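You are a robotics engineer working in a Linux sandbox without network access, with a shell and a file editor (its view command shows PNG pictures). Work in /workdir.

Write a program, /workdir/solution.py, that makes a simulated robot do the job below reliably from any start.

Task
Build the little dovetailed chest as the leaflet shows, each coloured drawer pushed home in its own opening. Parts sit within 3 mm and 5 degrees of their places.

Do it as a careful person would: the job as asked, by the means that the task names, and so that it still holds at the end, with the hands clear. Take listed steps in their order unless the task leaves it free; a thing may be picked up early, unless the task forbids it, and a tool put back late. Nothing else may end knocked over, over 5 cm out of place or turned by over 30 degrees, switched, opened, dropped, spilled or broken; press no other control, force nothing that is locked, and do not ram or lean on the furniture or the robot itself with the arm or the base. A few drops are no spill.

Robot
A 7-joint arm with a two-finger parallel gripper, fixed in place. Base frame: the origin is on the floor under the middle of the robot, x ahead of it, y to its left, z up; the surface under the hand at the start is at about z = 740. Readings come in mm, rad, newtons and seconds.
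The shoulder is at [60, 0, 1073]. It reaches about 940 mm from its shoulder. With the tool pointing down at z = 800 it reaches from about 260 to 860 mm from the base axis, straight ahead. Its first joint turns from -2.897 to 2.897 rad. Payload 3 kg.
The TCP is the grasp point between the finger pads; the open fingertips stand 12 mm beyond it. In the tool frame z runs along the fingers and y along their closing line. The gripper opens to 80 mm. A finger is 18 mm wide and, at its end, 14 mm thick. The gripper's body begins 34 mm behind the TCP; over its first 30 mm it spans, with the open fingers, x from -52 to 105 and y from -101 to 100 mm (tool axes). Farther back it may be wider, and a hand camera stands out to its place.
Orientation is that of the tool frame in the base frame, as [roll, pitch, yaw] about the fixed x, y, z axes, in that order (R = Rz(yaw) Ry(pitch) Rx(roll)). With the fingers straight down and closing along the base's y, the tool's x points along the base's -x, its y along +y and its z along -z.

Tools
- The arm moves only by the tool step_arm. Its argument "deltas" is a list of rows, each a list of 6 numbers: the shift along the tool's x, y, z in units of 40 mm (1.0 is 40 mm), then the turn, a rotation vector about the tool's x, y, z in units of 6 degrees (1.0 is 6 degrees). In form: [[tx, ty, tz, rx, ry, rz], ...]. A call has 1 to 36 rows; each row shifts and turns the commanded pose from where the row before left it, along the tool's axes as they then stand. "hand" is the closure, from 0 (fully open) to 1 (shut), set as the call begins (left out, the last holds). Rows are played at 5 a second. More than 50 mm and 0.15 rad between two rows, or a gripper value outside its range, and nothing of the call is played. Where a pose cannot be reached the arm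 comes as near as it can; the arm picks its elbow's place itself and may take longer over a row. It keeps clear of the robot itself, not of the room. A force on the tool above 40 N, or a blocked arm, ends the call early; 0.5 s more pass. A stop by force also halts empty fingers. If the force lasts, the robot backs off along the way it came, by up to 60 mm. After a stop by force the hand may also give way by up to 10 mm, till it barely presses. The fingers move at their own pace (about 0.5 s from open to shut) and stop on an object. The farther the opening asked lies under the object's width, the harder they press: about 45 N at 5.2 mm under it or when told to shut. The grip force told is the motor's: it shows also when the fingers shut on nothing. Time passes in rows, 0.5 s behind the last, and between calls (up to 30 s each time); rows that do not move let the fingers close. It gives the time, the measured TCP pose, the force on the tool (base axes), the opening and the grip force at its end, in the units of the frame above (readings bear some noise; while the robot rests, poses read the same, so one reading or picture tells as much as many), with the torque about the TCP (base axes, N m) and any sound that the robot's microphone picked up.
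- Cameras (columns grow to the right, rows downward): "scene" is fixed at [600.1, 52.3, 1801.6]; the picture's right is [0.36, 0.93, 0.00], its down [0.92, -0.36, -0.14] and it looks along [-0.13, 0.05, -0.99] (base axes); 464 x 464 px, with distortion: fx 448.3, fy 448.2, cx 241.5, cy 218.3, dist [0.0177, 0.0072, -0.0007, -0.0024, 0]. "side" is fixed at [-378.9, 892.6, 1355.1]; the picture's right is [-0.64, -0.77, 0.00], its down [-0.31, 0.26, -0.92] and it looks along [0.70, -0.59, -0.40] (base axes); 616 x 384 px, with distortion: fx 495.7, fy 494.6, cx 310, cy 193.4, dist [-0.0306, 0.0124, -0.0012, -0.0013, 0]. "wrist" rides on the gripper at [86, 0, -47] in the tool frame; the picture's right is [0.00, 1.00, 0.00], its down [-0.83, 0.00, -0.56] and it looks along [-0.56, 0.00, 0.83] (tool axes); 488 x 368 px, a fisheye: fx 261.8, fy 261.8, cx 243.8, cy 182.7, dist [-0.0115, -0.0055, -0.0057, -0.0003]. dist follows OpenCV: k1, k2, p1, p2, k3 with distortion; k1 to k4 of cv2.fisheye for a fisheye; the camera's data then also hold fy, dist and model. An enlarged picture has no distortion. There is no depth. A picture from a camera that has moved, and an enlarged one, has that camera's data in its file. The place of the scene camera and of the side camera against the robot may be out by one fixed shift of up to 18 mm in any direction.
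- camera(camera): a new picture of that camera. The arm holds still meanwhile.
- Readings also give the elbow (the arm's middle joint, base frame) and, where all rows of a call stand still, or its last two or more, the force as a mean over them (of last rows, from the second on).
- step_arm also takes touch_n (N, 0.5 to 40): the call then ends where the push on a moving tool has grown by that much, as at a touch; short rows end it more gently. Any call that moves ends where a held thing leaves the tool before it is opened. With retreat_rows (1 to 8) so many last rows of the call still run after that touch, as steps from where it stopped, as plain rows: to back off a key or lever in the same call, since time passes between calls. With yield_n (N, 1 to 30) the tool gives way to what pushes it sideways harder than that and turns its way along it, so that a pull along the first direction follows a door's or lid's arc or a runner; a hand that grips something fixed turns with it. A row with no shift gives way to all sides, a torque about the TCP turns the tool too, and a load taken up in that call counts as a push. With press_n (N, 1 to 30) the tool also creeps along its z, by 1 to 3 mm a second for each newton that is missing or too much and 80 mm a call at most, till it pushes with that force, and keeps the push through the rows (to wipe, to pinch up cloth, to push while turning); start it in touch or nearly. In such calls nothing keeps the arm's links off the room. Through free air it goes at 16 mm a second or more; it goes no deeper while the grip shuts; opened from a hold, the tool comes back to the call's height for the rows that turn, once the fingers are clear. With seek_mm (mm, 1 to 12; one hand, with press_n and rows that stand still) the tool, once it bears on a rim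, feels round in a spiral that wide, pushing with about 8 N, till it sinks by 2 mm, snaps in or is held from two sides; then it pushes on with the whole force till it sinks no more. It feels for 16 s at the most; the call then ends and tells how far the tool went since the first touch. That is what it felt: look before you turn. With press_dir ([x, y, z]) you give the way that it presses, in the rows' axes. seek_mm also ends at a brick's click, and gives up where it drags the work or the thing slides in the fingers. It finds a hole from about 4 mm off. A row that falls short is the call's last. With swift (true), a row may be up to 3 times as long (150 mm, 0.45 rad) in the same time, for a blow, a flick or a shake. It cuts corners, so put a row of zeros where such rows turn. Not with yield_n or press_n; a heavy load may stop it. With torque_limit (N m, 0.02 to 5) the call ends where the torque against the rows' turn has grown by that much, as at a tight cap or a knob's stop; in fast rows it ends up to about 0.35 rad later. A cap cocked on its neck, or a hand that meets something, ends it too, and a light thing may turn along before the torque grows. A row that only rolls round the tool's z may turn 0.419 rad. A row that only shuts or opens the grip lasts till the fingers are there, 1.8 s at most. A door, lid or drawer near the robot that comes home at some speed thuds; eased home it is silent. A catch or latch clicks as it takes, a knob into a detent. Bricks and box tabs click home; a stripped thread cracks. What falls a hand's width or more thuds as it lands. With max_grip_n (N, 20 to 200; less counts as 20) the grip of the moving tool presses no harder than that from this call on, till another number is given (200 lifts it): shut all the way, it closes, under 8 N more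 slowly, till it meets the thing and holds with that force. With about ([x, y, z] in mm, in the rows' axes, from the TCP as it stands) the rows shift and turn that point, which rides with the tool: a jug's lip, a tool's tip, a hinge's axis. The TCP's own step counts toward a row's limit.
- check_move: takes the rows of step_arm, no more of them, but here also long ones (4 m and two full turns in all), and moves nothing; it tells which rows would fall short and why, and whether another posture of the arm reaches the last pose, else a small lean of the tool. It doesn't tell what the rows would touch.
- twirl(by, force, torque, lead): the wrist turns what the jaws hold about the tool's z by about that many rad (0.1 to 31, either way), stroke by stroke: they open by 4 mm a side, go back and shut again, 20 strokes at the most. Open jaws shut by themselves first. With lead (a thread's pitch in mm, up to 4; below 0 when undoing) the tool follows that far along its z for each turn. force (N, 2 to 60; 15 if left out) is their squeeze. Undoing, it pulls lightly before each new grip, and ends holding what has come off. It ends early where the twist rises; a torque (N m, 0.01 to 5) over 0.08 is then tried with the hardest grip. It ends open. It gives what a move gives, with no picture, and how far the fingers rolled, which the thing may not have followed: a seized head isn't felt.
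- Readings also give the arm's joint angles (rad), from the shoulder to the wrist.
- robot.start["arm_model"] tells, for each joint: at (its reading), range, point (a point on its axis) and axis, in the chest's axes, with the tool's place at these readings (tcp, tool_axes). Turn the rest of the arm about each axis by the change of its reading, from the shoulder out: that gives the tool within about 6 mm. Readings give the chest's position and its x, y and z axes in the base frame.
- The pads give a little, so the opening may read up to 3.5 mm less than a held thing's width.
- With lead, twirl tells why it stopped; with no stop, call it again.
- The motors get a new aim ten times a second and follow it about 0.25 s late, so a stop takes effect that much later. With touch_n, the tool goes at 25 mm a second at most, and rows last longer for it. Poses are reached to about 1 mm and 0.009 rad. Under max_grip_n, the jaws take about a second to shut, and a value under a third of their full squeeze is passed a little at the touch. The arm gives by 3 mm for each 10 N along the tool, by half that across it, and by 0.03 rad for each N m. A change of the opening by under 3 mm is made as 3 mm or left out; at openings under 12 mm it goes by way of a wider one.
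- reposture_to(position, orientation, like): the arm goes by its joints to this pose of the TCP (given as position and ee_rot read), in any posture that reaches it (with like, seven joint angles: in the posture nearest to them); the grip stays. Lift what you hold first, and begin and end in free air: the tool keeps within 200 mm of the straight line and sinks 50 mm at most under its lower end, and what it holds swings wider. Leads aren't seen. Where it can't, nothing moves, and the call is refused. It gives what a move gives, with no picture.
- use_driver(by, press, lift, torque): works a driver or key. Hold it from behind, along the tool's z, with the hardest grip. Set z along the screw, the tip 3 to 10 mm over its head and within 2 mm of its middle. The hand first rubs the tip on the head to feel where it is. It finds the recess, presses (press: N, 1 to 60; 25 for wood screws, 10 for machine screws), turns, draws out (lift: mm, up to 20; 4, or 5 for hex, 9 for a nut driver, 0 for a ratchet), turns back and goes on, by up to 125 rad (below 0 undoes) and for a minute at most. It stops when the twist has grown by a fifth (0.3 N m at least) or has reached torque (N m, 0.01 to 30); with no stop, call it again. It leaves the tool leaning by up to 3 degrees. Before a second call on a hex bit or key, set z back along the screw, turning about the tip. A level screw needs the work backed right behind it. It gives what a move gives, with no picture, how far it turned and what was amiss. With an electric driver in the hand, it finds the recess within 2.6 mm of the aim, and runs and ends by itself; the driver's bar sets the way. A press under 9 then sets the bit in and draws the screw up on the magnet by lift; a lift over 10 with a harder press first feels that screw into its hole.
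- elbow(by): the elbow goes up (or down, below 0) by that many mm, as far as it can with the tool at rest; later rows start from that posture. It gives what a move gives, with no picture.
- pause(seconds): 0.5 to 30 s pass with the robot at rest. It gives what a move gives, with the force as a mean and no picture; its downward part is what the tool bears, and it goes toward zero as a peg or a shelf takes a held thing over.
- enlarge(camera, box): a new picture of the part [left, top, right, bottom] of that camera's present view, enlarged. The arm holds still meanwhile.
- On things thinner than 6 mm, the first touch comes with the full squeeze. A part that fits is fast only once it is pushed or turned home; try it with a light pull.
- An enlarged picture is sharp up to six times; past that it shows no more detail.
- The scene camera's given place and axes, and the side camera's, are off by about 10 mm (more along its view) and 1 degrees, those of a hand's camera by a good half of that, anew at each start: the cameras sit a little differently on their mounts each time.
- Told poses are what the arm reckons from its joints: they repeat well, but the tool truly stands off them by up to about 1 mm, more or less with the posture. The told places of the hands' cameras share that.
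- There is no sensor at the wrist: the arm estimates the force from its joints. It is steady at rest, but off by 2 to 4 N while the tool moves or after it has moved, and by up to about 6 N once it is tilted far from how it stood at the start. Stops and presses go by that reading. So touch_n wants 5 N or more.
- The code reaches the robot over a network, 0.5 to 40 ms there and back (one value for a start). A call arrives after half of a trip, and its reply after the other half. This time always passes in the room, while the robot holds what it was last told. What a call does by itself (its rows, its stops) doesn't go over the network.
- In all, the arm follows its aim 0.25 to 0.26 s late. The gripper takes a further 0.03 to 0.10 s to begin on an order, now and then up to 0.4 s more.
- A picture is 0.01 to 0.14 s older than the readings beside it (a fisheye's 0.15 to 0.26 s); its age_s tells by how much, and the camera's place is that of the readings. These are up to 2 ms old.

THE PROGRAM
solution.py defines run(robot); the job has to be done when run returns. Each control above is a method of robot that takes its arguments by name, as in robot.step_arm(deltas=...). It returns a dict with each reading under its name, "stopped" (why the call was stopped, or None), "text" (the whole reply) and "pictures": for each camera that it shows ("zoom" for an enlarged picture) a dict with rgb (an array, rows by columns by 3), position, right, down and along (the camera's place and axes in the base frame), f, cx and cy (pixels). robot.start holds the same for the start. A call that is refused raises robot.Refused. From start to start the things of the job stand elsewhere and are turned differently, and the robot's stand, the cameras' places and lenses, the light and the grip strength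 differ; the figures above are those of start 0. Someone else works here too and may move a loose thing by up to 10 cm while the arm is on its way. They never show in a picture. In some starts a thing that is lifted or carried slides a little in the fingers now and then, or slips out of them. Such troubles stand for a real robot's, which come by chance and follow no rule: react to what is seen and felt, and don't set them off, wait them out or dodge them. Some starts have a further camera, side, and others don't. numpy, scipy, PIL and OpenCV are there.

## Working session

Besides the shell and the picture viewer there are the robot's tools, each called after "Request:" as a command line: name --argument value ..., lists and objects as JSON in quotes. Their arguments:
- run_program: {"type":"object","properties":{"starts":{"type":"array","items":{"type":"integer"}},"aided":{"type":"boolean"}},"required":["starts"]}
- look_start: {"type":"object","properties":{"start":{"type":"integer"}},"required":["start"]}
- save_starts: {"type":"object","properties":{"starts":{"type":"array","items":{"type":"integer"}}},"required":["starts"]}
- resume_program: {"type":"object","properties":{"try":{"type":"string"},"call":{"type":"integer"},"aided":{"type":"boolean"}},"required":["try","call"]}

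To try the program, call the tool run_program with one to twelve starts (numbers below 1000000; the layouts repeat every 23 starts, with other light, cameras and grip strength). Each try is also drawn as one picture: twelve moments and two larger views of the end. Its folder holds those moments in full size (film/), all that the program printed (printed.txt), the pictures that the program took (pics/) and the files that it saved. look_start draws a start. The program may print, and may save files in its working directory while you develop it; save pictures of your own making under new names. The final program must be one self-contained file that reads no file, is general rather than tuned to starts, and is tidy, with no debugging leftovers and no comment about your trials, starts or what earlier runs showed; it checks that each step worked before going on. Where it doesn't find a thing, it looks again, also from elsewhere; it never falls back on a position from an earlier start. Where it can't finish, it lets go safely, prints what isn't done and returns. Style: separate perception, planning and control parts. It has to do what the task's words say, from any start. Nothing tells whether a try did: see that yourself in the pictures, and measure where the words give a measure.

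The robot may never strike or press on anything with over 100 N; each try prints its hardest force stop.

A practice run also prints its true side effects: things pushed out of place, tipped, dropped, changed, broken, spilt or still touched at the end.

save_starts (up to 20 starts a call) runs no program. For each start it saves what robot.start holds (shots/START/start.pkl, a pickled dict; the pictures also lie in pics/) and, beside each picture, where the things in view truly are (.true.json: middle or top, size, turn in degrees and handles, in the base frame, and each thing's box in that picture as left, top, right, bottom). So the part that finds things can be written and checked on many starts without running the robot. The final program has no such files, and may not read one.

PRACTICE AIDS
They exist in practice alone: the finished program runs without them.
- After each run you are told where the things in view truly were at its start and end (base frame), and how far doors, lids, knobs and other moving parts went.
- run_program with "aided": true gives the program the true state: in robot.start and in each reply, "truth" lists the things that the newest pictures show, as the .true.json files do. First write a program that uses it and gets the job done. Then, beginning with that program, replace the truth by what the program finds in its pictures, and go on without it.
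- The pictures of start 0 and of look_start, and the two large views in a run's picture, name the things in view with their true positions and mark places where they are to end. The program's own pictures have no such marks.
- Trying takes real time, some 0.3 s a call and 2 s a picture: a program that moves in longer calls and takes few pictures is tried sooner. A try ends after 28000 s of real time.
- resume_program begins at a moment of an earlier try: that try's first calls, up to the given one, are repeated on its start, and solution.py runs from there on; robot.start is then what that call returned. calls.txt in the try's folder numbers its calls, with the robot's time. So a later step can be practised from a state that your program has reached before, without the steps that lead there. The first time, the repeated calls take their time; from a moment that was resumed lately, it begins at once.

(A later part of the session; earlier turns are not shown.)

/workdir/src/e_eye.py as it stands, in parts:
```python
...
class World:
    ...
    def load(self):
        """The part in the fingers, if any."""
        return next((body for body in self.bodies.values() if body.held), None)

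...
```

```bash
cd /workdir && cat src/p_job.py
```

```text
# ======================================================================================
# Control: handling the parts, and the job itself
# ======================================================================================

# How far before its joint a part is lined up, and how far in it is first tried, downwards and inwards.
NEAR, PROBE, PUSH_PROBE = 2.5, 3.0, 7.0
# Where, across its way, a part is tried in turn at the mouth of its joint.
HOPS = ((0, 0), (0, 0), (0.7, 0), (-0.7, 0), (0, 0.7), (0, -0.7), (0, 0))
# The parts after which the whole chest is looked over, since the next ones need it to be square.
REVIEWED_AFTER = ("divider", "shelf", "top")
# What makes a step start afresh; that includes geometry that breaks down on a misread picture.
SETBACKS = (Trouble, LookupError, ValueError, RuntimeError, cv2.error)
# How often a step is begun afresh before the job is given up.
PATIENCE = 10


class Handler:
    """Picks parts up and sets them down."""

    def __init__(self, mover, eye, scout, world):
        self.mover, self.eye, self.scout, self.world = mover, eye, scout, world
        self.arm, self.planner = mover.arm, mover.planner
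        self.grasp = self.stance = None

    def held_grasp(self):
        """The grasp as it is now, with any slide in the fingers."""
        return replace(self.grasp, tool=inv(self.world.load.pose))

    def grip(self, body, grasp, view):
        """Close the fingers on the body from the place of the view; gives its pose in them."""
        arm, tool = self.arm, view.told(body.pose @ grasp.tool)
        arm.reach([backed(tool, 24)], step=24)
        if grasp.tight:
            arm.line_up(backed(tool, 14), np.array([[0, -40, 12.0], [0, 40, 12.0]]), tool[:3, :3].T * [[1], [5], [1]])
        arm.reach([tool], step=6, touch_n=10)
        arm.clasp()
        log("grip", body.name, arm.gap, arm.force)  #dev
        self.grasp, self.stance = grasp, on_bench(body.shape, body.pose)
        if not max(grasp.width - 5.5, 1.5) < arm.gap < grasp.width + 1.5:
            self.let_go()
            raise Trouble(f"the fingers missed the {body.name}")
        # Closing lines the part up with the pads, but does not move it along them.
        return untwist(twist(inv(arm.pose) @ tool) * [1, 0, 1, 0, 1, 0]) @ inv(grasp.tool)

    def let_go(self, body=None):
        """Open the fingers and leave; along the body, where they open too little to be sure not to brush it."""
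        arm = self.arm
        arm.fingers(self.grasp.opening)
        if self.grasp.tight and body is not None:
            up = upright_axis(body.pose)
            arm.nudge(max(0.0, ((extent(body) - arm.pose[:3, 3]) @ up).max() + 20) * up, step=6)
        arm.glide([backed(arm.pose)], step=15, rest=2)

    def pick(self, body, grasp, views):
        world = self.world
        self.planner.shunned.add(grasp)
        self.arm.fingers(grasp.opening)
        self.mover.travel(backed(body.pose @ grasp.tool))
        view, others, before = self.eye.look(extent(body)), world.others(body), body.pose
        fit_edges([*views, view], [body], others)
        if support(body, [view], others) < PLAINLY_SEEN:
            best_fit(body, guesses_near(body, [view], self.eye, others, 3), [*views, view], others, world)
        share = support(body, [view], others)
        log("hover", body.name, share, gap_between(before, body.pose))  #dev
        show("hover " + body.name, [view], [body])  #dev
        if share < CHANCE:
            world.set_loose(body, before)
            raise Trouble(f"the {body.name} does not look as it did")
        if grasp.low:
            world.set_loose(body, settled(body.shape, body.pose))
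        world.set_held(body, self.grip(body, grasp, view))
        self.planner.shunned.clear()
        self.arm.reach([lifted(self.arm.pose, 30)], step=10)

    def set_down(self, pose):
        """Stand the held part on the bench at this pose."""
        arm, body = self.arm, self.world.load
        self.mover.travel(lifted(pose @ inv(body.pose), STANDOFF))
        view = self.eye.look(moved(arm.pose @ body.pose, body.shape.corners))
        follow_load([view], self.eye, self.world, may_slide=True)
        log("set down", six(body.parent.local))  #dev
        show("setdown", [view], [body])  #dev
        tool = pose @ inv(body.pose)
        arm.reach([lifted(tool, STANDOFF)], step=10)
        if arm.glide([lifted(tool, 5)], step=10, touch_n=12):
            arm.relearn_aim()
            arm.glide([lifted(tool, -1.5)], step=2, rest=1, touch_n=12)
        log("landed", arm.force, six(inv(tool) @ arm.pose))  #dev
        if arm.pose[2, 3] > tool[2, 3] + 6:
            self.world.add_snag(pose)
            raise Trouble(f"the {body.name} met something before it was down")
        # If the arm still pressed, it would spring as the fingers open and might upset the part.
        arm.glide([arm.pose], rest=1)
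        self.world.set_loose(body, arm.pose @ body.pose)
        self.let_go(body)

    def shove(self, body):
        """Push a part that cannot be gripped where it lies, so that it has to be looked for anew."""
        arm, stroke = self.arm, self.planner.shove_for(body)
        log("shove", body.name, stroke and [six(pose) for pose in stroke])  #dev
        if stroke:
            start, end = stroke
            arm.fingers(0)
            self.mover.travel(lifted(start, 40))
            arm.reach([start], step=6, touch_n=10)
            arm.glide([end], step=6, touch_n=12)
            arm.glide([lifted(blend(arm.pose, start, 0.1), height) for height in (0, 60)], step=15)
            arm.fingers(80)
        self.world.forget(body, arm.pose if stroke else body.pose)

    def find(self, body):
        views = self.scout.locate(body)
        if not views:
            raise Trouble(f"the {body.name} is not where it was")
        return views

    def fetch(self, body):
        """Pick the part up so that it can be fitted, first turning it over or freeing it if need be.

        Gives False, with empty fingers, if the part proves to be in its joint already.
        """
        world, planner = self.world, self.planner
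        for _ in range(7):
            views = self.find(body)
            local = in_joint(body.name, inv(world["base"].pose) @ body.pose, -2)
            if local is not None:
                world.set_seated(body)
                body.local = local
                return False
            world.set_loose(body, settled(body.shape, body.pose) if tilt_of(body.pose) > 45 else body.pose)
            if grasp := planner.grasp_for(body, self.arm.joints):
                log("grasp", body.name, grasp.cost, grasp.tool[:3, 3], tilt_of(grasp.tool))  #dev
                self.pick(body, grasp, views)
                return True
            if staging := planner.staging_for(body):
                part, (grasp, pose) = body, staging
            elif clearing := planner.clearing_for(body):
                part, grasp, pose = clearing
                views = self.find(part)
            else:
                break
            log("stage", part.name, grasp.width, grasp.tool[:3, 3], tilt_of(part.pose @ grasp.tool), six(pose))  #dev
            self.pick(part, grasp, views)
            self.set_down(pose)
        planner.shunned.clear()
        self.shove(body)
        raise Trouble(f"the {body.name} cannot be gripped")

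    def put_away(self):
        """Draw the held part out of its joint, if it is there, and set it down on the bench."""
        arm, body, base = self.arm, self.world.load, self.world["base"].pose
        joint, seat = JOINTS[body.shape], PARTS[body.name][1]
        local = in_joint(body.name, inv(base) @ arm.pose @ body.pose, STANDOFF)
        if local is not None:
            distance = joint.depth + STANDOFF - joint.distance_out(local, seat)
            arm.nudge(-distance * base[:3, :3] @ joint.way, step=4.0)
        arm.glide([lifted(arm.pose, 20)], step=10, rest=2)
        grasp = self.held_grasp()
        for stance in [self.stance] if grasp.weak else [stance for stance, _, _ in stages_of(body.name)]:
            if has_room(stance, grasp, (), 6.0):
                if parking := self.planner.parking_for(body, [grasp], stance, [base[:3, 3]]):
                    return self.set_down(parking[1])
        self.release_here()

    def release_here(self):
        """The last resort: lower what is held till it bears on something, and let go of it."""
        arm, body = self.arm, self.world.load
        arm.glide([lifted(arm.pose, TABLE + 12 - arm.pose[2, 3])], step=5, touch_n=8)
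        if body:
            self.world.forget(body, arm.pose @ body.pose)
        self.let_go()

    def empty_hand(self):
        """After a trouble: end with the fingers open and clear of everything."""
        arm, world = self.arm, self.world
        with suppress(Trouble):
            arm.glide([], rest=2)
        if world.load and not arm.has_dropped:
            self.put_away()
            return
        if world.load:
            world.forget(world.load, arm.pose @ world.load.pose)
        if arm.held_width and not arm.has_dropped:
            self.let_go()
        else:
            arm.held_width = 0.0
            arm.glide([backed(arm.pose, 30)], step=15)
        self.mover.rise(200)
        arm.fingers(80)


class Fitter:
    """Puts parts into the chest, and moves the chest to where there is room for that."""

    def __init__(self, handler):
        self.handler, self.arm, self.mover, self.planner = handler, handler.arm, handler.mover, handler.planner
        self.eye, self.scout, self.world = handler.eye, handler.scout, handler.world

    # ---------------------------------------------------------------- watching

    def watch_chest(self, close_up=None, pushes=(), may_slide=False):
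        """Look at the chest and the held part from where the hand is, and correct their poses."""
        world, load = self.world, self.world.load
        points = [extent(part) for part in world.chest]
        points += [moved(self.arm.pose @ load.pose, load.shape.corners)] if load else []
        views = [self.eye.look(np.vstack(points), 8)]
        if close_up is not None:
            views.append(self.eye.look(close_up, 12))
            views[1].tool = views[0].tool
        if load:
            follow_load(views, self.eye, world, may_slide)
        held = support(load, views, world.others()) if load else 0  #dev
        share = follow_chest(views, self.eye, world, pushes)
        log("watch", share, held, six(world["base"].pose)[[0, 1, 2, 5]], six(load.parent.local) if load else "")  #dev
        show("watch", views, world.chest + ([load] if load else []))  #dev
        if share < 0.42:
            raise Trouble("the chest does not look as it should")
        for part in world.chest[1:]:
            if part.name not in DRAWERS:
                part.prior = blend(PARTS[part.name][1], part.local, 0.6)
        return views

    def aim(self, pushes=(), may_slide=False):
        """Look at the held part and at the mouth of its joint."""
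        body, base = self.world.load, self.world["base"]
        joint, seat = JOINTS[body.shape], PARTS[body.name][1]
        mouth = moved(base.pose @ joint.out(joint.depth), seat[:3, 3] + joint.tips)
        corners = moved(self.arm.pose @ body.pose, body.shape.corners)
        return self.watch_chest(np.vstack([mouth, corners]), pushes, may_slide)[0]

    def pushed_poses(self, body, distance):
        """Where the chest may be after a push on this part's place by up to this distance."""
        if JOINTS[body.shape].way == DOWN:
            return []
        x = PARTS[body.name][1][0, 3]
        return [self.world["base"].pose @ about((x, -46, 0), shift(0, part * distance) @ rz(part * turn))
                for part in (0.5, 1.0) for turn in {0.0, distance * x / 70}]

    def tool_for(self, view, out, aside=(0, 0, 0)):
        """The tool pose that holds the part `out` mm from home, and so far aside."""
        body = self.world.load
        place = frame(aside) @ JOINTS[body.shape].out(out) @ seat_of(body.name, self.world)
        return view.told(self.world["base"].pose @ place @ inv(body.pose))

    def still_out(self, view):
        """How far each of the held part's leading tips is from home."""
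        body = self.world.load
        joint, seat = JOINTS[body.shape], PARTS[body.name][1]
        tips = seat[:3, 3] + joint.tips
        return (tips - moved(inv(self.world["base"].pose) @ view.pose_of(body) @ inv(seat), tips)) @ joint.way

    # ---------------------------------------------------------------- inserting

    def approach(self):
        """Carry the held part to just before its joint."""
        world, body = self.world, self.world.load
        joint, seat = JOINTS[body.shape], PARTS[body.name][1]
        self.mover.travel(world["base"].pose @ joint.out(joint.depth + STANDOFF) @ seat @ inv(body.pose))
        view = self.aim(may_slide=True)
        self.check_grasp()
        self.arm.reach([self.tool_for(view, joint.depth + STANDOFF)], step=10)
        self.arm.reach([self.tool_for(view, joint.depth + 2 * NEAR)], step=10, touch_n=12)

    def check_grasp(self):
        """Make sure that a part that has slid in the fingers can still be fitted as it is held."""
        world, handler = self.world, self.handler
        grasp = handler.held_grasp()
        if max(gap_between(grasp.tool, handler.grasp.tool)) > 3:
            log("slid", six(inv(handler.grasp.tool) @ grasp.tool))  #dev
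            if not self.planner.can_insert(world.load.name, grasp, world["base"].pose, world.others(*world.chest)):
                self.planner.shunned.add(handler.grasp)
                raise Trouble(f"the {world.load.name} has slid in the fingers")
            handler.grasp = grasp

    def enter(self):
        """Bring the held part's leading edge into its joint."""
        arm, body = self.arm, self.world.load
        joint, seat = JOINTS[body.shape], PARTS[body.name][1]
        probe = PROBE if joint.way == DOWN else PUSH_PROBE
        for hop in HOPS:
            view = self.aim(may_slide=True)
            self.check_grasp()
            axes = self.world["base"].pose[:3, :3]
            way, tips = axes @ joint.way, moved(body.pose @ inv(seat), seat[:3, 3] + joint.tips)
            goal = self.tool_for(view, joint.depth + NEAR, (*hop, 0) if joint.way == DOWN else (hop[0], 0, hop[1]))
            arm.line_up(goal, tips, (axes / np.where(joint.way, 1.0, 0.3)).T)
            start, aim = arm.pose, arm.aim
            arm.nudge((NEAR + probe) * way, step=1.5, rest=2)
            short = NEAR + probe - (arm.pose - start)[:3, 3] @ way
            log("probe", hop, short, ((moved(arm.pose, tips) - moved(goal, tips)) @ axes).ravel(), arm.force @ axes)  #dev
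            if short > 1.4:
                self.world.grip_is_sure = False
                # Feeling round would turn the long back panel in the fingers.
                if joint.way == DOWN and body.shape is not BACK:
                    arm.glide([], rest=3, press_n=8, seek_mm=2.5, press_dir=(way @ arm.pose[:3, :3]).tolist())
            view = self.aim(self.pushed_poses(body, probe))
            log("entered", joint.depth - self.still_out(view))  #dev
            if self.still_out(view).max() < joint.depth - probe / 2:
                return view
            arm.glide([frame(-NEAR * way) @ aim], step=4.0)
            if joint.way == INWARD:
                # The try may have pushed the chest, and from close by the part hides most of it.
                self.mover.travel(lifted(frame(-STANDOFF * way) @ aim, 150))
                self.watch_chest(pushes=[self.world["base"].pose])
                self.approach()
        raise Trouble(f"the {body.name} does not go in")

    def slide_home(self, view):
        """Move the entered part on as far as the hand can take it, and let go of it."""
        arm, world, body = self.arm, self.world, self.world.load
        joint, pressed = JOINTS[body.shape], False
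        short = release_gap(body.name, self.handler.grasp) or 0.0
        for _ in range(8):
            left = self.still_out(view).mean() - short
            log("slide", left, arm.force)  #dev
            if left < (2.5 if pressed else 0.3):
                world.set_seated(body)
                body.local = joint.out(short) @ body.local
                self.handler.let_go()
                return
            pressed = left < 40
            stroke = left + 1.2 if pressed else 35
            # The joint guides the part, so the view may only correct its way a little.
            straight = frame(stroke * world["base"].pose[:3, :3] @ joint.way) @ arm.pose
            goal = self.tool_for(view, short + left - stroke)
            excess = max(np.divide(gap_between(straight, goal), (1.2, 0.8)))
            arrived = arm.glide([blend(straight, goal, 1 / max(excess, 1))], step=4.0, rest=2, touch_n=12)
            world.grip_is_sure &= arrived
            before = world["base"].pose
            view = self.aim(self.pushed_poses(body, stroke), may_slide=not arrived)
            if gap_between(before, world["base"].pose)[0] > 15:
                raise Trouble(f"the {body.name} pushes the chest along")
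            if gap_between(self.tool_for(view, 0), arm.pose)[1] > 2 * ASKEW:
                raise Trouble(f"the {body.name} has turned in the fingers")
        raise Trouble(f"the {body.name} does not go home")

    def inspect(self, body, pushes=()):
        """Look how far in a part of the chest sits."""
        along = abs(np.array(JOINTS[body.shape].way))
        body.expect(body.local, np.add(SEATED, np.r_[2.0 * along, 1.0 * (1 - along)]))
        views = self.watch_chest(extent(body), pushes)
        body.expect(body.local, SEATED)
        if not self.scout.sees_in_chest(body, views):
            raise Trouble(f"the {body.name} is not in its place")
        log("inspect", body.name, six(inv(PARTS[body.name][1]) @ body.local))  #dev

    def settle(self, body):
        """Make sure that a part that is in its joint is all the way home."""
        self.inspect(body)
        for _ in range(4):
            if is_home(body):
                return
            if body.shape is not DRAWER and (grasp := self.planner.grasp_for(body, self.arm.joints)):
                self.regrip(body, grasp)
            elif JOINTS[body.shape].way == INWARD:
                self.push_in(body)
            self.scout.face_chest()
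            self.inspect(body, [self.world["base"].pose, *self.pushed_poses(body, 2.0)])
        raise Trouble(f"the {body.name} is not home")

    def regrip(self, body, grasp):
        """Take hold of a part that leans or is not all the way in; set it straight and move it on."""
        self.arm.fingers(grasp.opening)
        self.mover.travel(backed(body.pose @ grasp.tool))
        self.world.set_held(body, self.handler.grip(body, grasp, self.watch_chest()[0]))
        view = self.aim()
        self.arm.glide([self.tool_for(view, self.still_out(view).max() + 0.5)], step=3.0, rest=2, touch_n=12)
        self.slide_home(self.aim(may_slide=True))

    def push_in(self, body):
        """Push a drawer, or the shelf, in with the shut fingers."""
        world, arm = self.world, self.arm
        base, seat = world["base"].pose, PARTS[body.name][1]
        tool = self.planner.push_for(body.name, base, world.others(*world.chest))
        if tool is None:
            raise Trouble(f"the {body.name} cannot be reached")
        arm.fingers(0)
        self.mover.travel(base @ shift(0, body.local[1, 3] - seat[1, 3] - 10, 0) @ tool)
        arm.glide([base @ shift(0, 1.8, 0) @ tool], step=4.0, rest=1, touch_n=15)
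        log("pushed", arm.force, six(inv(base @ tool) @ arm.pose))  #dev
        reached = inv(base) @ arm.pose
        body.local = shift(0, min(0.0, (reached - tool)[1, 3]), 0) @ seat
        arm.glide([base @ shift(0, -25, 0) @ reached, base @ shift(0, -45, 30) @ reached], step=20)
        arm.fingers(80)

    # ---------------------------------------------------------------- moving the chest

    def handle_for(self, way):
        """A part of the chest, and the grasp of it that takes the chest along most of the way."""
        world, planner, obstacles = self.world, self.planner, self.world.others(*self.world.chest)
        handle = world["top"] if world["top"] in world.chest else world.chest[1]
        best, count = None, 0
        for grasp in grasps_of(handle.shape):
            if count < len(way) and grasp.cost <= 2 and planner.can_pick(handle, grasp, world.others(handle)):
                tools = [pose @ handle.local @ grasp.tool for pose in way]
                reached = planner.run_length(tools, grasp.opening, obstacles)
                best, count = (grasp, reached) if reached > count else (best, count)
        if count < min(2, len(way)):
            raise Trouble("the chest cannot be moved")
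        return handle, best, count

    def move_chest(self, way):
        """Slide the chest along the bench by a part that sits in it."""
        world, arm, base = self.world, self.arm, self.world["base"]
        while way:
            handle, grasp, count = self.handle_for(way)
            log("move chest", len(way), count)  #dev
            arm.fingers(grasp.opening)
            self.mover.travel(backed(handle.pose @ grasp.tool))
            self.handler.grip(handle, grasp, self.watch_chest()[0])
            hold = inv(base.pose) @ arm.pose
            try:
                arm.glide([lifted(pose @ hold, 0.8) for pose in way[:count]], step=20, rest=2)
            finally:
                world.set_loose(base, on_bench(BASE, arm.pose @ inv(hold)))
            self.handler.let_go()
            self.watch_chest(pushes=[base.pose])
            way = way[count - 1:] if count < len(way) else []


class Builder:
    """Fits the parts in the leaflet's order, and starts a step afresh when it goes wrong."""

    def __init__(self, robot):
        self.arm, self.world = Arm(robot), World()
        self.planner = Planner(Kinematics(robot.start, self.world), self.world)
        self.eye = Eye(robot, self.arm)
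        self.mover = Mover(self.arm, self.planner)
        self.scout = Scout(robot, self.mover, self.eye, self.world)
        self.handler = Handler(self.mover, self.eye, self.scout, self.world)
        self.fitter = Fitter(self.handler)
        self.done, self.sited = {"base"}, False

    def still_to_do(self):
        return [name for name in PARTS if name not in self.done]

    def next_parts(self):
        """The parts still to do; of the two sides, the one that is easier to fit comes first."""
        world, todo = self.world, self.still_to_do()
        if len(world.chest) == 1:
            grasps = [self.planner.grasp_for(world[name], self.arm.joints) for name in todo[:2]]
            if grasps[0] is None or (grasps[1] is not None and grasps[1].cost < grasps[0].cost):
                todo[:2] = todo[1::-1]
        return sorted(todo, key=lambda name: world[name] not in world.chest)

    def make_room(self, todo):
        """Once the chest has a side to hold it by, move it to where the parts can be fitted."""
        if len(self.world.chest) > 1 and not (self.sited and self.planner.can_fit_here(todo[0])):
            way = self.planner.way_to_site(todo)
            log("site", way and six(way[-1]))  #dev
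            self.fitter.move_chest(way)
            self.sited = way is not None

    def fit_next(self):
        world, fitter = self.world, self.fitter
        self.scout.find_missing()
        todo = self.next_parts()
        body = world[todo[0]]
        if body not in world.chest:
            self.make_room(todo)
            if self.handler.fetch(body):
                fitter.approach()
                fitter.slide_home(fitter.enter())
            else:
                self.scout.face_chest()
        else:
            self.scout.face_chest()
        fitter.settle(body)
        self.done.add(body.name)
        if body.name in REVIEWED_AFTER or not self.still_to_do():
            self.review()

    def review(self):
        """Look the chest over; what has left it or come out of it is to be done again."""
        self.scout.check_chest()
        self.done &= {"base", *(part.name for part in self.world.chest[1:] if is_home(part))}

    def build(self):
        troubles, shaken = Counter(), False
        if not self.world.bodies:
            self.scout.survey()
        while todo := self.still_to_do():
            checkpoint(self)  #dev
            try:
                if shaken:
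                    self.handler.empty_hand()
                    self.review()
                shaken = False
                self.fit_next()
            except SETBACKS:
                log("TROUBLE", trouble_text())  #dev
                shaken, troubles[todo[0]] = True, troubles[todo[0]] + 1
                if troubles[todo[0]] > PATIENCE:
                    raise

    def finish(self):
        """End with empty, open fingers, high over the bench."""
        with suppress(*SETBACKS):
            self.handler.empty_hand()
        with suppress(Trouble):
            if self.arm.held_width:
                self.handler.release_here()
        with suppress(Trouble):
            self.mover.rise(250)


def run(robot):
    builder = Builder(robot)
    try:
        builder.build()
        print("The chest is built and its drawers are home.")
    except SETBACKS as trouble:
        print(f"Gave up: {trouble}. Not done: {', '.join(builder.still_to_do()) or 'the last check'}.")
    finally:
        builder.finish()
```

```bash
cd /workdir && cat src/k_control.py src/g_kinematics.py; cat runs/049_start70014/log.txt; cat runs/049_start70014/calls.txt | cut -c1-300; cat runs/049_start70014/printed.txt | tail -20
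```

```text
# ======================================================================================
# Control: the arm and the fingers
# ======================================================================================

class Trouble(Exception):
    """A step did not go as planned."""


class Arm:
    """Moves the tool through poses given in the base frame, and works the fingers.

    Rows count from the commanded pose, `aim`; the tool settles within about 1 mm of it.
    """

    def __init__(self, robot):
        self.robot, self.at_rest, self.held_width = robot, True, 0.0
        self.random = np.random.default_rng(0)
        self._note(robot.start)
        self.aim = self.pose

    def _note(self, reply):
        self.pose = frame(reply["position"])
        self.pose[:3, :3] = Rotation.from_euler("xyz", reply["ee_rot"]).as_matrix()
        self.joints = np.array(reply["joint angles"], float)
        self.force = np.array(reply["contact_force"], float)  #dev
        self.gap, self.stopped = reply["finger_gap"], reply["stopped"]
        self.text = reply["text"]  #dev

    def _call(self, control, **arguments):
        try:
            self._note(control(**arguments))
        except self.robot.Refused as refusal:
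            raise Trouble(str(refusal)) from refusal

    @property
    def has_dropped(self):
        return self.gap < self.held_width / 2

    def glide(self, poses, step=48.0, rest=0, **options):
        """Go through the poses in rows of `step` mm at most; False if the robot stopped early."""
        rows, aims = [], [self.aim]
        for goal in poses:
            start = aims[-1]
            distance, angle = gap_between(start, goal)
            count = int(np.ceil(max(distance / step, angle / 8.4) - 1e-4))
            aims += [blend(start, goal, (k + 1) / count) for k in range(count)]
        aims += aims[-1:] * (rest if len(aims) > 1 else max(rest, 1))
        for before, after in zip(aims, aims[1:]):
            six = twist(inv(before) @ after)
            rows.append([*(six[:3] / 40).tolist(), *(np.degrees(six[3:]) / 6).tolist()])
        for first in range(0, len(rows), 36):
            self._call(self.robot.step_arm, deltas=rows[first:first + 36], **options)
            self.aim = aims[min(first + 36, len(rows))]
            if self.stopped or "press_n" in options or not self.is_at(self.aim, 6.0):
                self.aim = self.pose
                break
        self.at_rest = rest >= 2 and not self.stopped
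        if self.has_dropped:
            raise Trouble("the part has slipped out of the fingers")
        return not self.stopped

    def reach(self, poses, **options):
        """As `glide` through free air, but it is trouble if the tool does not arrive."""
        if not (self.glide(poses, **options) and self.is_at(poses[-1], 6.0)):
            raise Trouble(self.stopped or "the arm fell short")
        self.relearn_aim()

    def relearn_aim(self):
        """With the tool free, its measured pose tells where the aim truly is."""
        distance, angle = gap_between(self.aim, self.pose)
        self.aim = blend(self.aim, self.pose, 0.8 if distance > 1.3 or angle > 0.7 else 0.3)

    def nudge(self, vector, **options):
        """Shift the aim by a vector, and nothing else."""
        return self.glide([frame(vector) @ self.aim], **options)

    def is_at(self, goal, within=4.0):
        distance, angle = gap_between(self.pose, goal)
        return distance < within and angle < 2.5

    def steady(self):
        if not self.at_rest:
            self.glide([], rest=2)

    def repose(self, goal, joints):
        self._call(self.robot.reposture_to, position=goal[:3, 3].tolist(), like=joints.tolist(),
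                   orientation=Rotation.from_matrix(goal[:3, :3]).as_euler("xyz").tolist())
        self.aim, self.at_rest = self.pose, False

    def fingers(self, gap):
        self.held_width = 0.0
        self.glide([], hand=float(np.clip(1 - gap / 80, 0, 1)))

    def clasp(self):
        """Shut the fingers, and from now on watch that what they hold stays in them."""
        self.fingers(0)
        self.held_width = self.gap

    def line_up(self, goal, tips, tolerances, tries=25):
        """Bring the points `tips` (tool frame) to where they would be with the tool at `goal`.

        `tolerances` are vectors, each the inverse of the miss allowed in its direction. The arm
        moves in coarse steps, so it is tried with slightly different aims till one lands well.
        """
        middle = tips.mean(0)
        for attempt in range(tries):
            miss = abs((moved(self.pose, tips) - moved(goal, tips)) @ tolerances.T).max()
            if miss < 1 + attempt / tries:
                break
            dither = self.random.normal(size=6) * np.r_[[0.15] * 3, [np.radians(0.2)] * 3]
            self.reach([goal @ about(middle, untwist(dither * bool(attempt)))], step=6.0)
        log("line up", attempt, miss)  #dev


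# ======================================================================================
# Planning: the arm's reach
# ======================================================================================

LINK_RADIUS = 76.0


def tool_down(yaw=0.0, lean=0.0):
    """Tool orientation with the camera looking along `yaw`, the fingers leaning that way."""
    return rz(yaw) @ ry(-lean) @ ry(180)


class Kinematics:
    """The arm's joints and links, from the model that the robot gives at the start."""

    def __init__(self, start, world):
        self.world = world
        model, origin = start["arm_model"], np.array(start["chest position"], float)
        self.home = np.array(model["at"], float)
        self.low, self.high = np.array(model["range"], float).T
        self.points = np.array(model["point"], float) + origin
        self.axes = unit(np.array(model["axis"], float))
        self.home_tool = frame(np.array(model["tcp"], float) + origin)
        self.home_tool[:3, :3] = Rotation.from_matrix(np.array(model["tool_axes"]).T).as_matrix()
        self.shoulder = self.points[0]

    def chain(self, joints):
        """Tool pose, and each joint's place and axis."""
        pose, points, axes = np.eye(4), [], []
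        for point, axis, angle in zip(self.points, self.axes, joints - self.home):
            points.append(pose[:3, :3] @ point + pose[:3, 3])
            axes.append(pose[:3, :3] @ axis)
            turn = frame(rotvec=axis * angle)
            turn[:3, 3] = point - turn[:3, :3] @ point
            pose = pose @ turn
        return pose @ self.home_tool, np.array(points), np.array(axes)

    def bearing(self, position):
        return heading(position[:2] - self.shoulder[:2])

    def at_ease(self, pose, height):
        """The pose at this height (or its own), at a distance from the shoulder that is easy to reach."""
        place = self.shoulder + 500 * unit((pose[:3, 3] - self.shoulder) * [1, 1, 0])
        return frame(np.r_[place[:2], max(height, pose[2, 3])] - pose[:3, 3]) @ pose

    def follow(self, joints, goal, steps=40):
        """Joints near the given ones that put the tool at `goal`, or None."""
        joints = np.array(joints, float)
        for _ in range(steps):
            tool, points, axes = self.chain(joints)
            turn = cv2.Rodrigues(goal[:3, :3] @ tool[:3, :3].T)[0].ravel()
            error = np.r_[(goal[:3, 3] - tool[:3, 3]) / 300, turn]
            size = np.linalg.norm(error)
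            if size < 1.5e-3:
                return joints
            jacobian = np.c_[np.cross(axes, tool[:3, 3] - points) / 300, axes].T
            damped = jacobian @ jacobian.T + 2e-4 * np.eye(6)
            joints = joints + jacobian.T @ np.linalg.solve(damped, error * min(1, 0.3 / size))
        return None

    def posture(self, goal, slack=0.0):
        """Joints for `goal` with the elbow up, or None where they come near their limits."""
        bearing = self.bearing(goal[:3, 3])
        seed = np.array([np.radians(bearing), 0.2, 0.0, 2.3, 0.0, 0.64, 0.0])
        along = goal[:3, 2]
        lean = np.cross(along, -UP)
        upright = frame(rotvec=unit(lean) * np.arccos(np.clip(-along[2], -1, 1))) @ goal
        yaw = wrapped(heading(-upright[:3, 0]) - bearing - 45) + 45
        seed[6] = -np.radians(yaw)
        joints = self.follow(seed, goal)
        fits = joints is not None and abs(joints[2]) < 0.7 + 5 * slack and self.margin(joints) > -slack
        return joints if fits else None

    def link_room(self, joints):
        """The gap between the forearm and wrist, and what stands on the bench."""
        _, (*_, elbow, wrist, _, _), axes = self.chain(joints)
        points = wrist + np.array([45 * axes[5], -45 * axes[5], (elbow - wrist) / 4, (elbow - wrist) / 2])
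        room = points[:, 2].min() - TABLE
        for body in self.world.others():
            shape = body.shape
            if np.linalg.norm(points - body.pose[:3, 3], axis=1).min() < shape.radius + LINK_RADIUS + 30:
                local = moved(inv(body.pose), points)
                outside = np.linalg.norm(local - np.clip(local, shape.low, shape.high), axis=1)
                room = min(room, np.maximum(outside, shape.distance(local)).min())
        return room - LINK_RADIUS

    def margin(self, joints):
        """How far the joints are from the limits that are kept (rad), or the links from things (dm)."""
        spare = np.array([0.15, 0.15, 0.15, 0.45, 0.15, 0.1, 0.12])
        return min((joints - self.low - spare).min(), (self.high - 0.08 - joints).min(), self.link_room(joints) / 100)
[2 8s] fell short False (8.27 4.00) [-0.11 -1.26  1.12  1.78  0.97  2.12 -0.75]
[4 8s] Traceback (most recent call last):
  File "solution.py", line 2069, in _call
    self._note(control(**arguments))
               ~~~~~~~^^^^^^^^^^^^^
  File "solution.py", line 3062, in call
    r = getattr(self._robot, name)(**kw)
           ~~~~~~~~~~~~^^
Refused: it found no way there; nothing moved

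The above exception was the direct cause of the following exception:

Traceback (most recent call last):
  File "solution.py", line 3144, in run
    SCRIPT(b) if SCRIPT else b.build()
                             ~~~~~~~^^
  File "solution.py", line 2937, in build
    self.scout.survey()
    ~~~~~~~~~~~~~~~~~^^
  File "solution.py", line 2305, in survey
    views = self.overview(stations)
  File "solution.py", line 2244, in overview
    self.mover.travel(tool)
    ~~~~~~~~~~~~~~~~~^^^^^^
  File "solution.py", line 2179, in travel
    self.untangle()
    ~~~~~~~~~~~~~^^
  File "solution.py", line 2192, in untangle
    self.arm.repose(home, kinematics.posture(home))
    ~~~~~~~~~~~~~~~^^^^^^^^^^^^^^^^^^^^^^^^^^^^^^^^
  File "solution.py", line 2124, in repose
    self._call(self.robot.reposture_to, position=goal[:3, 3].tolist(), like=joints.tolist(),
    ~~~~~~~~~~^^^^^^^^^^^^^^^^^^^^^^^^^^^^^^^^^^^^^^^^^^^^^^^^^^^^^^^^^^^^^^^^^^^^^^^^^^^^^^
  File "solution.py", line 2071, in _call
    raise Trouble(str(refusal)) from refusal
<run_path>.Trouble: it found no way there; nothing moved

[4 8s] cpu 0.12 MB 101
1 1.2 s step_arm
2 7.5 s step_arm
3 8.5 s step_arm
<run_path>.Trouble: it found no way there; nothing moved
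```

```bash
cd /workdir && sed -n '/^class Router/,/^class [A-Z][a-z]*[^r]:/p' src/h_planning.py | head -130; ls runs/049_start70014; cat dev/debug.py
```

```text
class Router:
    """Finds ways through the air for the hand, and what it holds, from one pose to another."""

    def __init__(self, kinematics, world, gap, start, joints, goal):
        self.arm, self.obstacles, self.load, self.gap = kinematics, world.others(), world.load, gap
        self.start, self.joints, self.goal = start, joints, goal
        self.room_at_ends = np.minimum([self.room(start), self.room(goal)], 8.0) - 2

    def bottom(self, tool):
        hand = lowest(hand_volume(round(self.gap)), tool)
        return min(hand, lowest(self.load.shape, tool @ self.load.pose)) if self.load else hand

    def room(self, tool):
        carried = room_for(self.load.shape, tool @ self.load.pose, self.obstacles) if self.load else FAR
        return min(hand_room(tool, self.gap, self.obstacles), carried, self.bottom(tool) - TABLE)

    def is_clear(self, way, clearance):
        """Whether the arm can go this way with this much room; right over its ends, less will do."""
        ends = np.array([self.start[:2, 3], self.goal[:2, 3]])
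        joints, margin = self.joints, min(0.0, self.arm.margin(self.joints)) - SLACK
        for before, after in zip([self.start] + way, way):
            count = 2 + int(gap_between(before, after)[0] / 45)
            for pose in (blend(before, after, (k + 1) / count) for k in range(count)):
                need = min(clearance, (self.room_at_ends + 0.25 * np.linalg.norm(ends - pose[:2, 3], axis=1)).min())
                joints = self.arm.follow(joints, pose)
                if joints is None or self.arm.margin(joints) < margin or self.room(pose) < need:
                    return False
        return True

    def raised(self, pose, joints, height):
        """The pose, and its joints, lifted towards `height` as far as the arm goes."""
        while pose[2, 3] < height - 1:
            higher = lifted(pose, min(25.0, height - pose[2, 3]))
            moved_joints = self.arm.follow(joints, higher)
            if moved_joints is None or self.arm.margin(moved_joints) < min(0.0, self.arm.margin(joints)):
                break
            pose, joints = higher, moved_joints
        return pose, joints

    def swing(self, first, last):
        """Tool poses as the joints go evenly from one set of readings to another."""
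        distance = gap_between(self.arm.chain(first)[0], self.arm.chain(last)[0])[0]
        count = 1 + int(max(abs(last - first).max() / 0.14, distance / 42))
        return [self.arm.chain(first + (last - first) * k / count)[0] for k in range(1, count)]

    def lowered(self, way):
        """The way brought down to just above what it passes over, so that nothing could fall far."""
        least, heights = min(self.start[2, 3], self.goal[2, 3]), []
        for pose in way[:-1]:
            while (step := min(self.room(pose) - 28, pose[2, 3] - least)) > 2:
                pose = lifted(pose, -step)
            heights.append(pose[2, 3])
        return [lifted(pose, min(0.0, max(heights[max(k - 1, 0):k + 2]) - pose[2, 3]))
                for k, pose in enumerate(way[:-1])] + way[-1:]

    def ways(self):
        """Lists of tool poses that lead to the goal without touching anything, the lowest first."""
        arm, start, goal = self.arm, self.start, self.goal
        final = arm.posture(goal, SLACK)
        if final is None:
            return
        tops = [moved(o.pose, o.shape.corners)[:, 2].max() for o in self.obstacles if o.name != "leaflet"]
        ceiling = max(tops) + 25 if len(tops) > 3 else TABLE + 150
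        hang = max(pose[2, 3] - self.bottom(pose) for pose in (start, goal))
        heights = [ceiling + hang + more for more in (0, 50, 110, 170)]
        distance, angle = gap_between(start, goal)
        if distance < 130 and angle < 70:
            heights.insert(0, 0.0)
        for clearance, detour, height in itertools.product((20, 9), (False, True), heights):
            (up, first), (over, last) = self.raised(start, self.joints, height), self.raised(goal, final, height)
            stops = [first, last]
            if detour:
                easy = [arm.posture(arm.at_ease(pose, height)) for pose in (up, over)]
                stops[1:1] = [joints for joints in easy if joints is not None]
            way = [up, *(pose for a, b in zip(stops, stops[1:]) for pose in self.swing(a, b)), over, goal]
            if self.is_clear(way, clearance):
                low = self.load and self.lowered(way)
                yield low if low and self.is_clear(low, clearance) else way
calls.txt
film
film.png
log.txt
pics
printed.txt
solution.py


# ---------------- development hooks ----------------
import pickle, time, traceback, base64, zlib
np.set_printoptions(precision=2, suppress=True, linewidth=200)
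DEV = {"calls": 0, "t": 0.0, "n": 0, "views": [], "cpu": time.process_time(), "truth": {}}


def _fmt(x):
    if isinstance(x, (float, np.floating)):
        return "%.2f" % x
    if isinstance(x, (tuple, list)):
        return "(" + " ".join(_fmt(y) for y in x) + ")"
    return str(x)


def log(*args):
    with open("log.txt", "a") as f:
        print("[%d %.0fs]" % (DEV["calls"], DEV["t"]), *[_fmt(a) for a in args], file=f)


def trouble_text():
    e = __import__("sys").exc_info()[1]
    return e if isinstance(e, Trouble) else "UNEXPECTED " + traceback.format_exc()


def six(pose):
    t = twist(pose)
    return np.r_[t[:3], np.degrees(t[3:])]


def overlay(view, bodies, others=(), k=2):
    im = cv2.resize(np.clip(view.image, 0, 255).astype(np.uint8)[..., ::-1], None, fx=k, fy=k, interpolation=cv2.INTER_CUBIC)
    for b in bodies:
        if not isinstance(b.shape, Shape):
            continue
        c = view.edges_in_sight(b, (*bodies, *others))
        if not len(c):
            continue
        e = view.measure(b, c, 2); px, o, s = view.pixels(e.points), e.offsets, e.strength
        for u, oo, ss in zip(px, o, s):
            cv2.circle(im, tuple(((u * k + (k - 1) / 2) * 16).astype(int)), 14, (0, 255, 0) if ss > .3 and abs(oo) < 1 else (255, 0, 255), -1, cv2.LINE_AA, 4)
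    return im


def show(tag, views, bodies):
    t = time.process_time()
    ims = [overlay(v, bodies) for v in views]
    h = max(i.shape[0] for i in ims)
    im = np.hstack([cv2.copyMakeBorder(i, 0, h - i.shape[0], 0, 0, 0) for i in ims])
    DEV["n"] += 1
    cv2.imwrite("o%03d_%s.jpg" % (DEV["calls"], tag.replace(" ", "_")), im, [1, 88])


class Counted:
    def __init__(self, robot):
        self._robot, self.start, self.Refused = robot, robot.start, robot.Refused

    def sabotage(self, kw):
        b = DEV.get("builder")
        load = b and b.world.load
        if not load:
            self.__dict__["left"] = None
            return None
        if self.__dict__.get("left") is None:
            self.left = 10 ** 6
            key = load.name.split()[-1]
            if DROPS.get(key, 0) > self.__dict__.setdefault("rng", np.random.default_rng(SEED + int(abs(self.start["position"][0] * 1000 + self.start["position"][1] * 10)))).random():
                DROPS[key] -= 1
                self.left = int(self.rng.integers(*ROWS))
        rows = kw["deltas"]
        moving = sum(any(abs(x) > 1e-9 for x in r) for r in rows)
        if self.left >= moving or len(kw) > 1:
            self.left -= moving
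            return None
        k = max(self.left, 0); self.left = 10 ** 6
        if k:
            DEV["calls"] += 1; self._robot.step_arm(deltas=rows[:k])
        DEV["calls"] += 2
        self._robot.step_arm(deltas=rows[k:k + 2], hand=float(np.clip(1 - (b.arm.gap + 8) / 80, 0, 1)))
        r = dict(self._robot.step_arm(deltas=[[0] * 6], hand=1.0))
        r["stopped"] = "injected drop"
        log("INJECT", load.name, r["position"], r["finger_gap"])
        return r

    def __getattr__(self, name):
        def call(**kw):
            r = self.sabotage(kw) if name == "step_arm" else None
            if r is None:
                DEV["calls"] += 1
                r = getattr(self._robot, name)(**kw)
            DEV["t"] = r.get("t", DEV["t"])
            if r.get("stopped"):
                log("STOPPED", name, r["stopped"], r.get("contact_force"))
            snd = [l for l in r["text"].splitlines() if "sound" in l.lower() or "heard" in l.lower()]
            if snd:
                log("SOUND", snd)
            if name == "enlarge":
                DEV["zoom"] = r["pictures"]["zoom"]
            if "truth" in r:
                DEV["truth"] = r["truth"]
            return r
        return call


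_window = Eye.window


def _logged_window(self, middle, half):
    v = _window(self, middle, half)
    v.call = DEV["calls"]
    z = DEV["zoom"]
    if DEV.get("builder"):
        st = snapshot(DEV["builder"]); del st["start"]
        st.update(tool=self.arm.pose, gap=self.arm.gap, png=cv2.imencode(".png", z["rgb"][..., ::-1])[1], lens={k: z[k] for k in ("f", "cx", "cy")})
        pickle.dump(st, open("v%03d.pkl" % v.call, "wb"))
    return v


Eye.window = _logged_window


def snapshot(builder):
    w = builder.world
    return {"bodies": [(b.name, b.local, b.prior, b.spread, b.held, None if b.parent is None else "base" if not b.held else b.parent.local) for b in w.bodies.values()],
          "racks": [(r.shape.low, r.shape.high, r.pose) for r in w.racks], "mount": (builder.eye.mount.local, builder.eye.mount.prior), "tint": builder.eye.tint,
          "start": DEV.get("start"), "calls": DEV["calls"], "last_seen": w.last_seen}


def checkpoint(builder):
    log("checkpoint", len(builder.world.chest))
    pickle.dump(snapshot(builder), open("ck%03d.pkl" % DEV["calls"], "wb"))


def restore(builder, st):
    w = builder.world
    for name, local, prior, spread, held, parent in st["bodies"]:
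        b = w.bodies[name] = Body(name, PARTS[name][0] if name in PARTS else FIXTURES[name], local)
        b.prior, b.spread, b.held = prior, spread, held
    for name, local, prior, spread, held, parent in st["bodies"]:
        if held:
            w.set_held(w[name], local); w[name].parent.local = parent; w.grip_is_sure = True; w[name].parent.prior = parent if max(gap_between(parent, np.eye(4))) > 3 else np.eye(4)
        elif parent is not None:
            w[name].parent = w["base"]
    for lo, hi, pose in st["racks"]:
        w.racks.append(Body("rack", Volume([block(lo[0], hi[0], lo[1], hi[1], lo[2], hi[2])]), pose))
    builder.eye.mount.local, builder.eye.mount.prior = st["mount"]
    builder.eye.tint = st["tint"]


RESUME = None
DROPS, SEED, ROWS = {}, 0, (3, 13)
SCRIPT = None


def run(robot):
    robot = Counted(robot)
    st = pickle.loads(zlib.decompress(base64.b64decode(RESUME))) if RESUME else None
    now = robot.start
    if st:
        DEV["calls"] = st["calls"]; robot.start = st["start"]
    first = robot.start
    DEV["start"] = {k: v for k, v in first.items() if k != "pictures"}
    DEV["start"]["pictures"] = {n: {**p, "rgb": np.zeros_like(p["rgb"])} for n, p in first["pictures"].items()}
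    b = DEV["builder"] = Builder(robot)
    if st:
        restore(b, st); b.arm._note(now); b.arm.at_rest = False; b.arm.aim = b.arm.pose
        b.arm.held_width = max(b.arm.gap, 4.0) if b.world.load else 0.0
        b.done = {p.name for p in b.world.chest}; b.sited = len(b.done) > 2; b.world.last_seen.update({k: v if isinstance(v, list) else [] if v is None else [v] for k, v in st.get("last_seen", {}).items()})
    try:
        if st and b.world.load and b.arm.has_dropped and not SCRIPT:
            b.handler.empty_hand(); b.review()
        SCRIPT(b) if SCRIPT else b.build()
        b.finish()
    except Exception:
        log(traceback.format_exc()); print(traceback.format_exc().splitlines()[-1])
    log("cpu", time.process_time() - DEV["cpu"], "MB", __import__("resource").getrusage(0).ru_maxrss // 1024)
```

Request:
save_starts --starts '[70014]'

```text
shots/70014: start.pkl, pics/000_scene.true.json, pics/000_wrist.true.json, pics/000_side.true.json
```

```bash
cd /workdir && cat > /tmp/a.py <<'E'
import pickle, numpy as np, glob
np.set_printoptions(precision=2, suppress=True, linewidth=200)
for f in sorted(glob.glob('shots/*/start.pkl'), key=lambda s:int(s.split('/')[1])):
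    s=pickle.load(open(f,'rb'))
    print(f.split('/')[1], int(f.split('/')[1])%23, np.array(s['position']), np.array(s['ee_rot']), np.array(s['joint angles']), np.array(s['chest position']))
s=pickle.load(open('shots/70014/start.pkl','rb'))
print(s['arm_model'])
E
python3 /tmp/a.py
```

```text
0 0 [418.5  80.1 995.1] [-3.14  0.    3.14] [ 0.21 -0.45  0.01  2.74  0.    0.85  0.22] [   0.     0.1 1072.9]
1 1 [ 424.9  101.7 1024. ] [ 3.14  0.   -3.14] [ 0.26 -0.46  0.02  2.67  0.01  0.94  0.26] [  -0.1   -0.1 1073. ]
2 2 [ 425.8  189.5 1019.5] [3.14 0.   3.14] [ 0.47 -0.35  0.01  2.58  0.01  0.91  0.47] [   0.     0.1 1073.1]
3 3 [457.8 227.1 990.4] [ 3.14  0.   -3.14] [ 0.52 -0.16  0.    2.48  0.    0.82  0.52] [  -0.1   -0.  1073. ]
4 4 [ 147.4  369.2 1073.1] [-3.14  0.    3.14] [ 1.33 -0.52  0.01  2.58  0.01  1.08  1.33] [   0.2    0.1 1073. ]
5 5 [-24.  463.6 999.8] [-3.14 -0.    3.14] [ 0.57 -0.33  1.16  2.41  0.39  0.91  1.46] [   0.3    0.3 1072.8]
6 6 [ 538.2  -92.8 1047.5] [3.14 0.   3.14] [ 0.25 -0.17 -0.43  2.31 -0.08  0.99 -0.13] [  -0.2    0.  1073. ]
7 7 [ 440.1 -153.7 1010.8] [ 3.14 -0.    3.14] [-0.01 -0.36 -0.37  2.59 -0.16  0.89 -0.26] [   0.     0.1 1073. ]
8 8 [  6.6 392.7 999.2] [ 3.14 -0.   -3.14] [ 1.05 -0.45  0.66  2.64  0.35  0.9   1.44] [   0.    -0.1 1073.2]
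9 9 [ 377.6  172.  1084.3] [-3.14  0.    3.14] [ 0.46 -0.59  0.04  2.61  0.02  1.13  0.48] [  -0.1   -0.1 1072.9]
10 10 [ 363.8  167.9 1038.7] [-3.14  0.    3.14] [ 0.48 -0.6   0.02  2.73  0.02  1.01  0.49] [   0.1    0.  1073. ]
11 11 [ 421.8  239.2 1062.1] [-3.14  0.    3.14] [ 0.55 -0.33  0.03  2.45  0.01  1.02  0.57] [   0.    -0.1 1072.9]
12 12 [388.8 353.4 996.8] [-3.14  0.    3.14] [ 0.81 -0.1   0.01  2.39  0.    0.85  0.82] [   0.1   -0.  1073.1]
13 13 [ 376.2  355.1 1086.8] [-3.14 -0.   -3.14] [ 0.84 -0.23  0.    2.28  0.    1.09  0.84] [   0.    -0.  1073.1]
14 14 [410.4 363.8 998. ] [-3.14  0.   -3.14] [ 0.8  -0.04  0.01  2.31  0.    0.86  0.81] [  -0.2    0.  1072.9]
15 15 [ 401.9   84.8 1066.8] [-3.14  0.    3.14] [ 0.24 -0.61  0.01  2.67  0.    1.09  0.24] [   0.    -0.1 1073. ]
16 16 [ 376.9  377.8 1077.9] [ 3.14  0.   -3.14] [ 0.87 -0.17  0.    2.24  0.    1.06  0.87] [  -0.1    0.  1073.1]
17 17 [ 390.5  127.1 1078.1] [3.14 0.   3.14] [ 0.43 -0.62 -0.06  2.64 -0.04  1.12  0.4 ] [  -0.     0.1 1073.1]
18 18 [ 250.9  401.6 1063.7] [ 3.14  0.   -3.14] [ 1.12 -0.3   0.01  2.42  0.    1.02  1.12] [   0.     0.  1073.2]
19 19 [ 412.5 -255.2 1014.9] [3.14 0.   3.14] [ 0.2  -0.38 -0.81  2.5  -0.34  0.93 -0.37] [   0.     0.1 1073.1]
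20 20 [ 367.7  393.2 1020. ] [ 3.14  0.   -3.14] [ 0.91 -0.08  0.    2.31  0.    0.92  0.9 ] [  -0.2    0.  1072.9]
21 21 [-183.5  517.  1086.7] [ 3.14  0.   -3.14] [ 2.2   0.06 -0.19  1.95  0.01  1.13  2.  ] [   0.1    0.1 1073. ]
22 22 [ 473.8  180.4 1070.9] [ 3.14  0.   -3.14] [ 0.4  -0.29  0.01  2.38  0.    1.04  0.41] [   0.    -0.1 1073. ]
70014 2 [-144.9  365.8 1072.8] [ 3.14  0.   -3.14] [ 1.01 -0.7   0.94  2.44  0.59  1.22  1.6 ] [   0.1   -0.  1073.1]
{'at': [1.00985, -0.69918, 0.94457, 2.43927, 0.58818, 1.2233, 1.59994], 'range': [[-2.86234, 2.86234], [-1.72788, 1.72788], [-2.86234, 2.86234], [0.10472, 3.03687], [-2.86234, 2.86234], [-0.57596, 3.12414], [-3.64774, 2.07694]], 'point': [[60.0, 0.0, 0.0], [60.0, 0.0, 0.0], [-48.2, -172.2, 241.8], [-85.1, -105.3, 273.0], [-142.2, 277.6, 206.8], [-142.2, 277.6, 206.8], [-144.8, 365.6, 99.8]], 'axis': [[0.0, 0.0, 1.0], [-0.8468, 0.532, 0.0], [-0.3424, -0.545, 0.7653], [-0.8262, -0.2132, -0.5215], [-0.0277, 0.9399, -0.3404], [-0.9996, -0.0293, 0.0003], [-0.0003, 0.0002, -1.0]], 'slides': [False, False, False, False, False, False, False], 'tcp': [-144.8, 365.6, -0.2], 'tool_axes': [[-1.0, -0.0002, 0.0003], [-0.0002, 1.0, 0.0002], [-0.0003, 0.0002, -1.0]]}
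```

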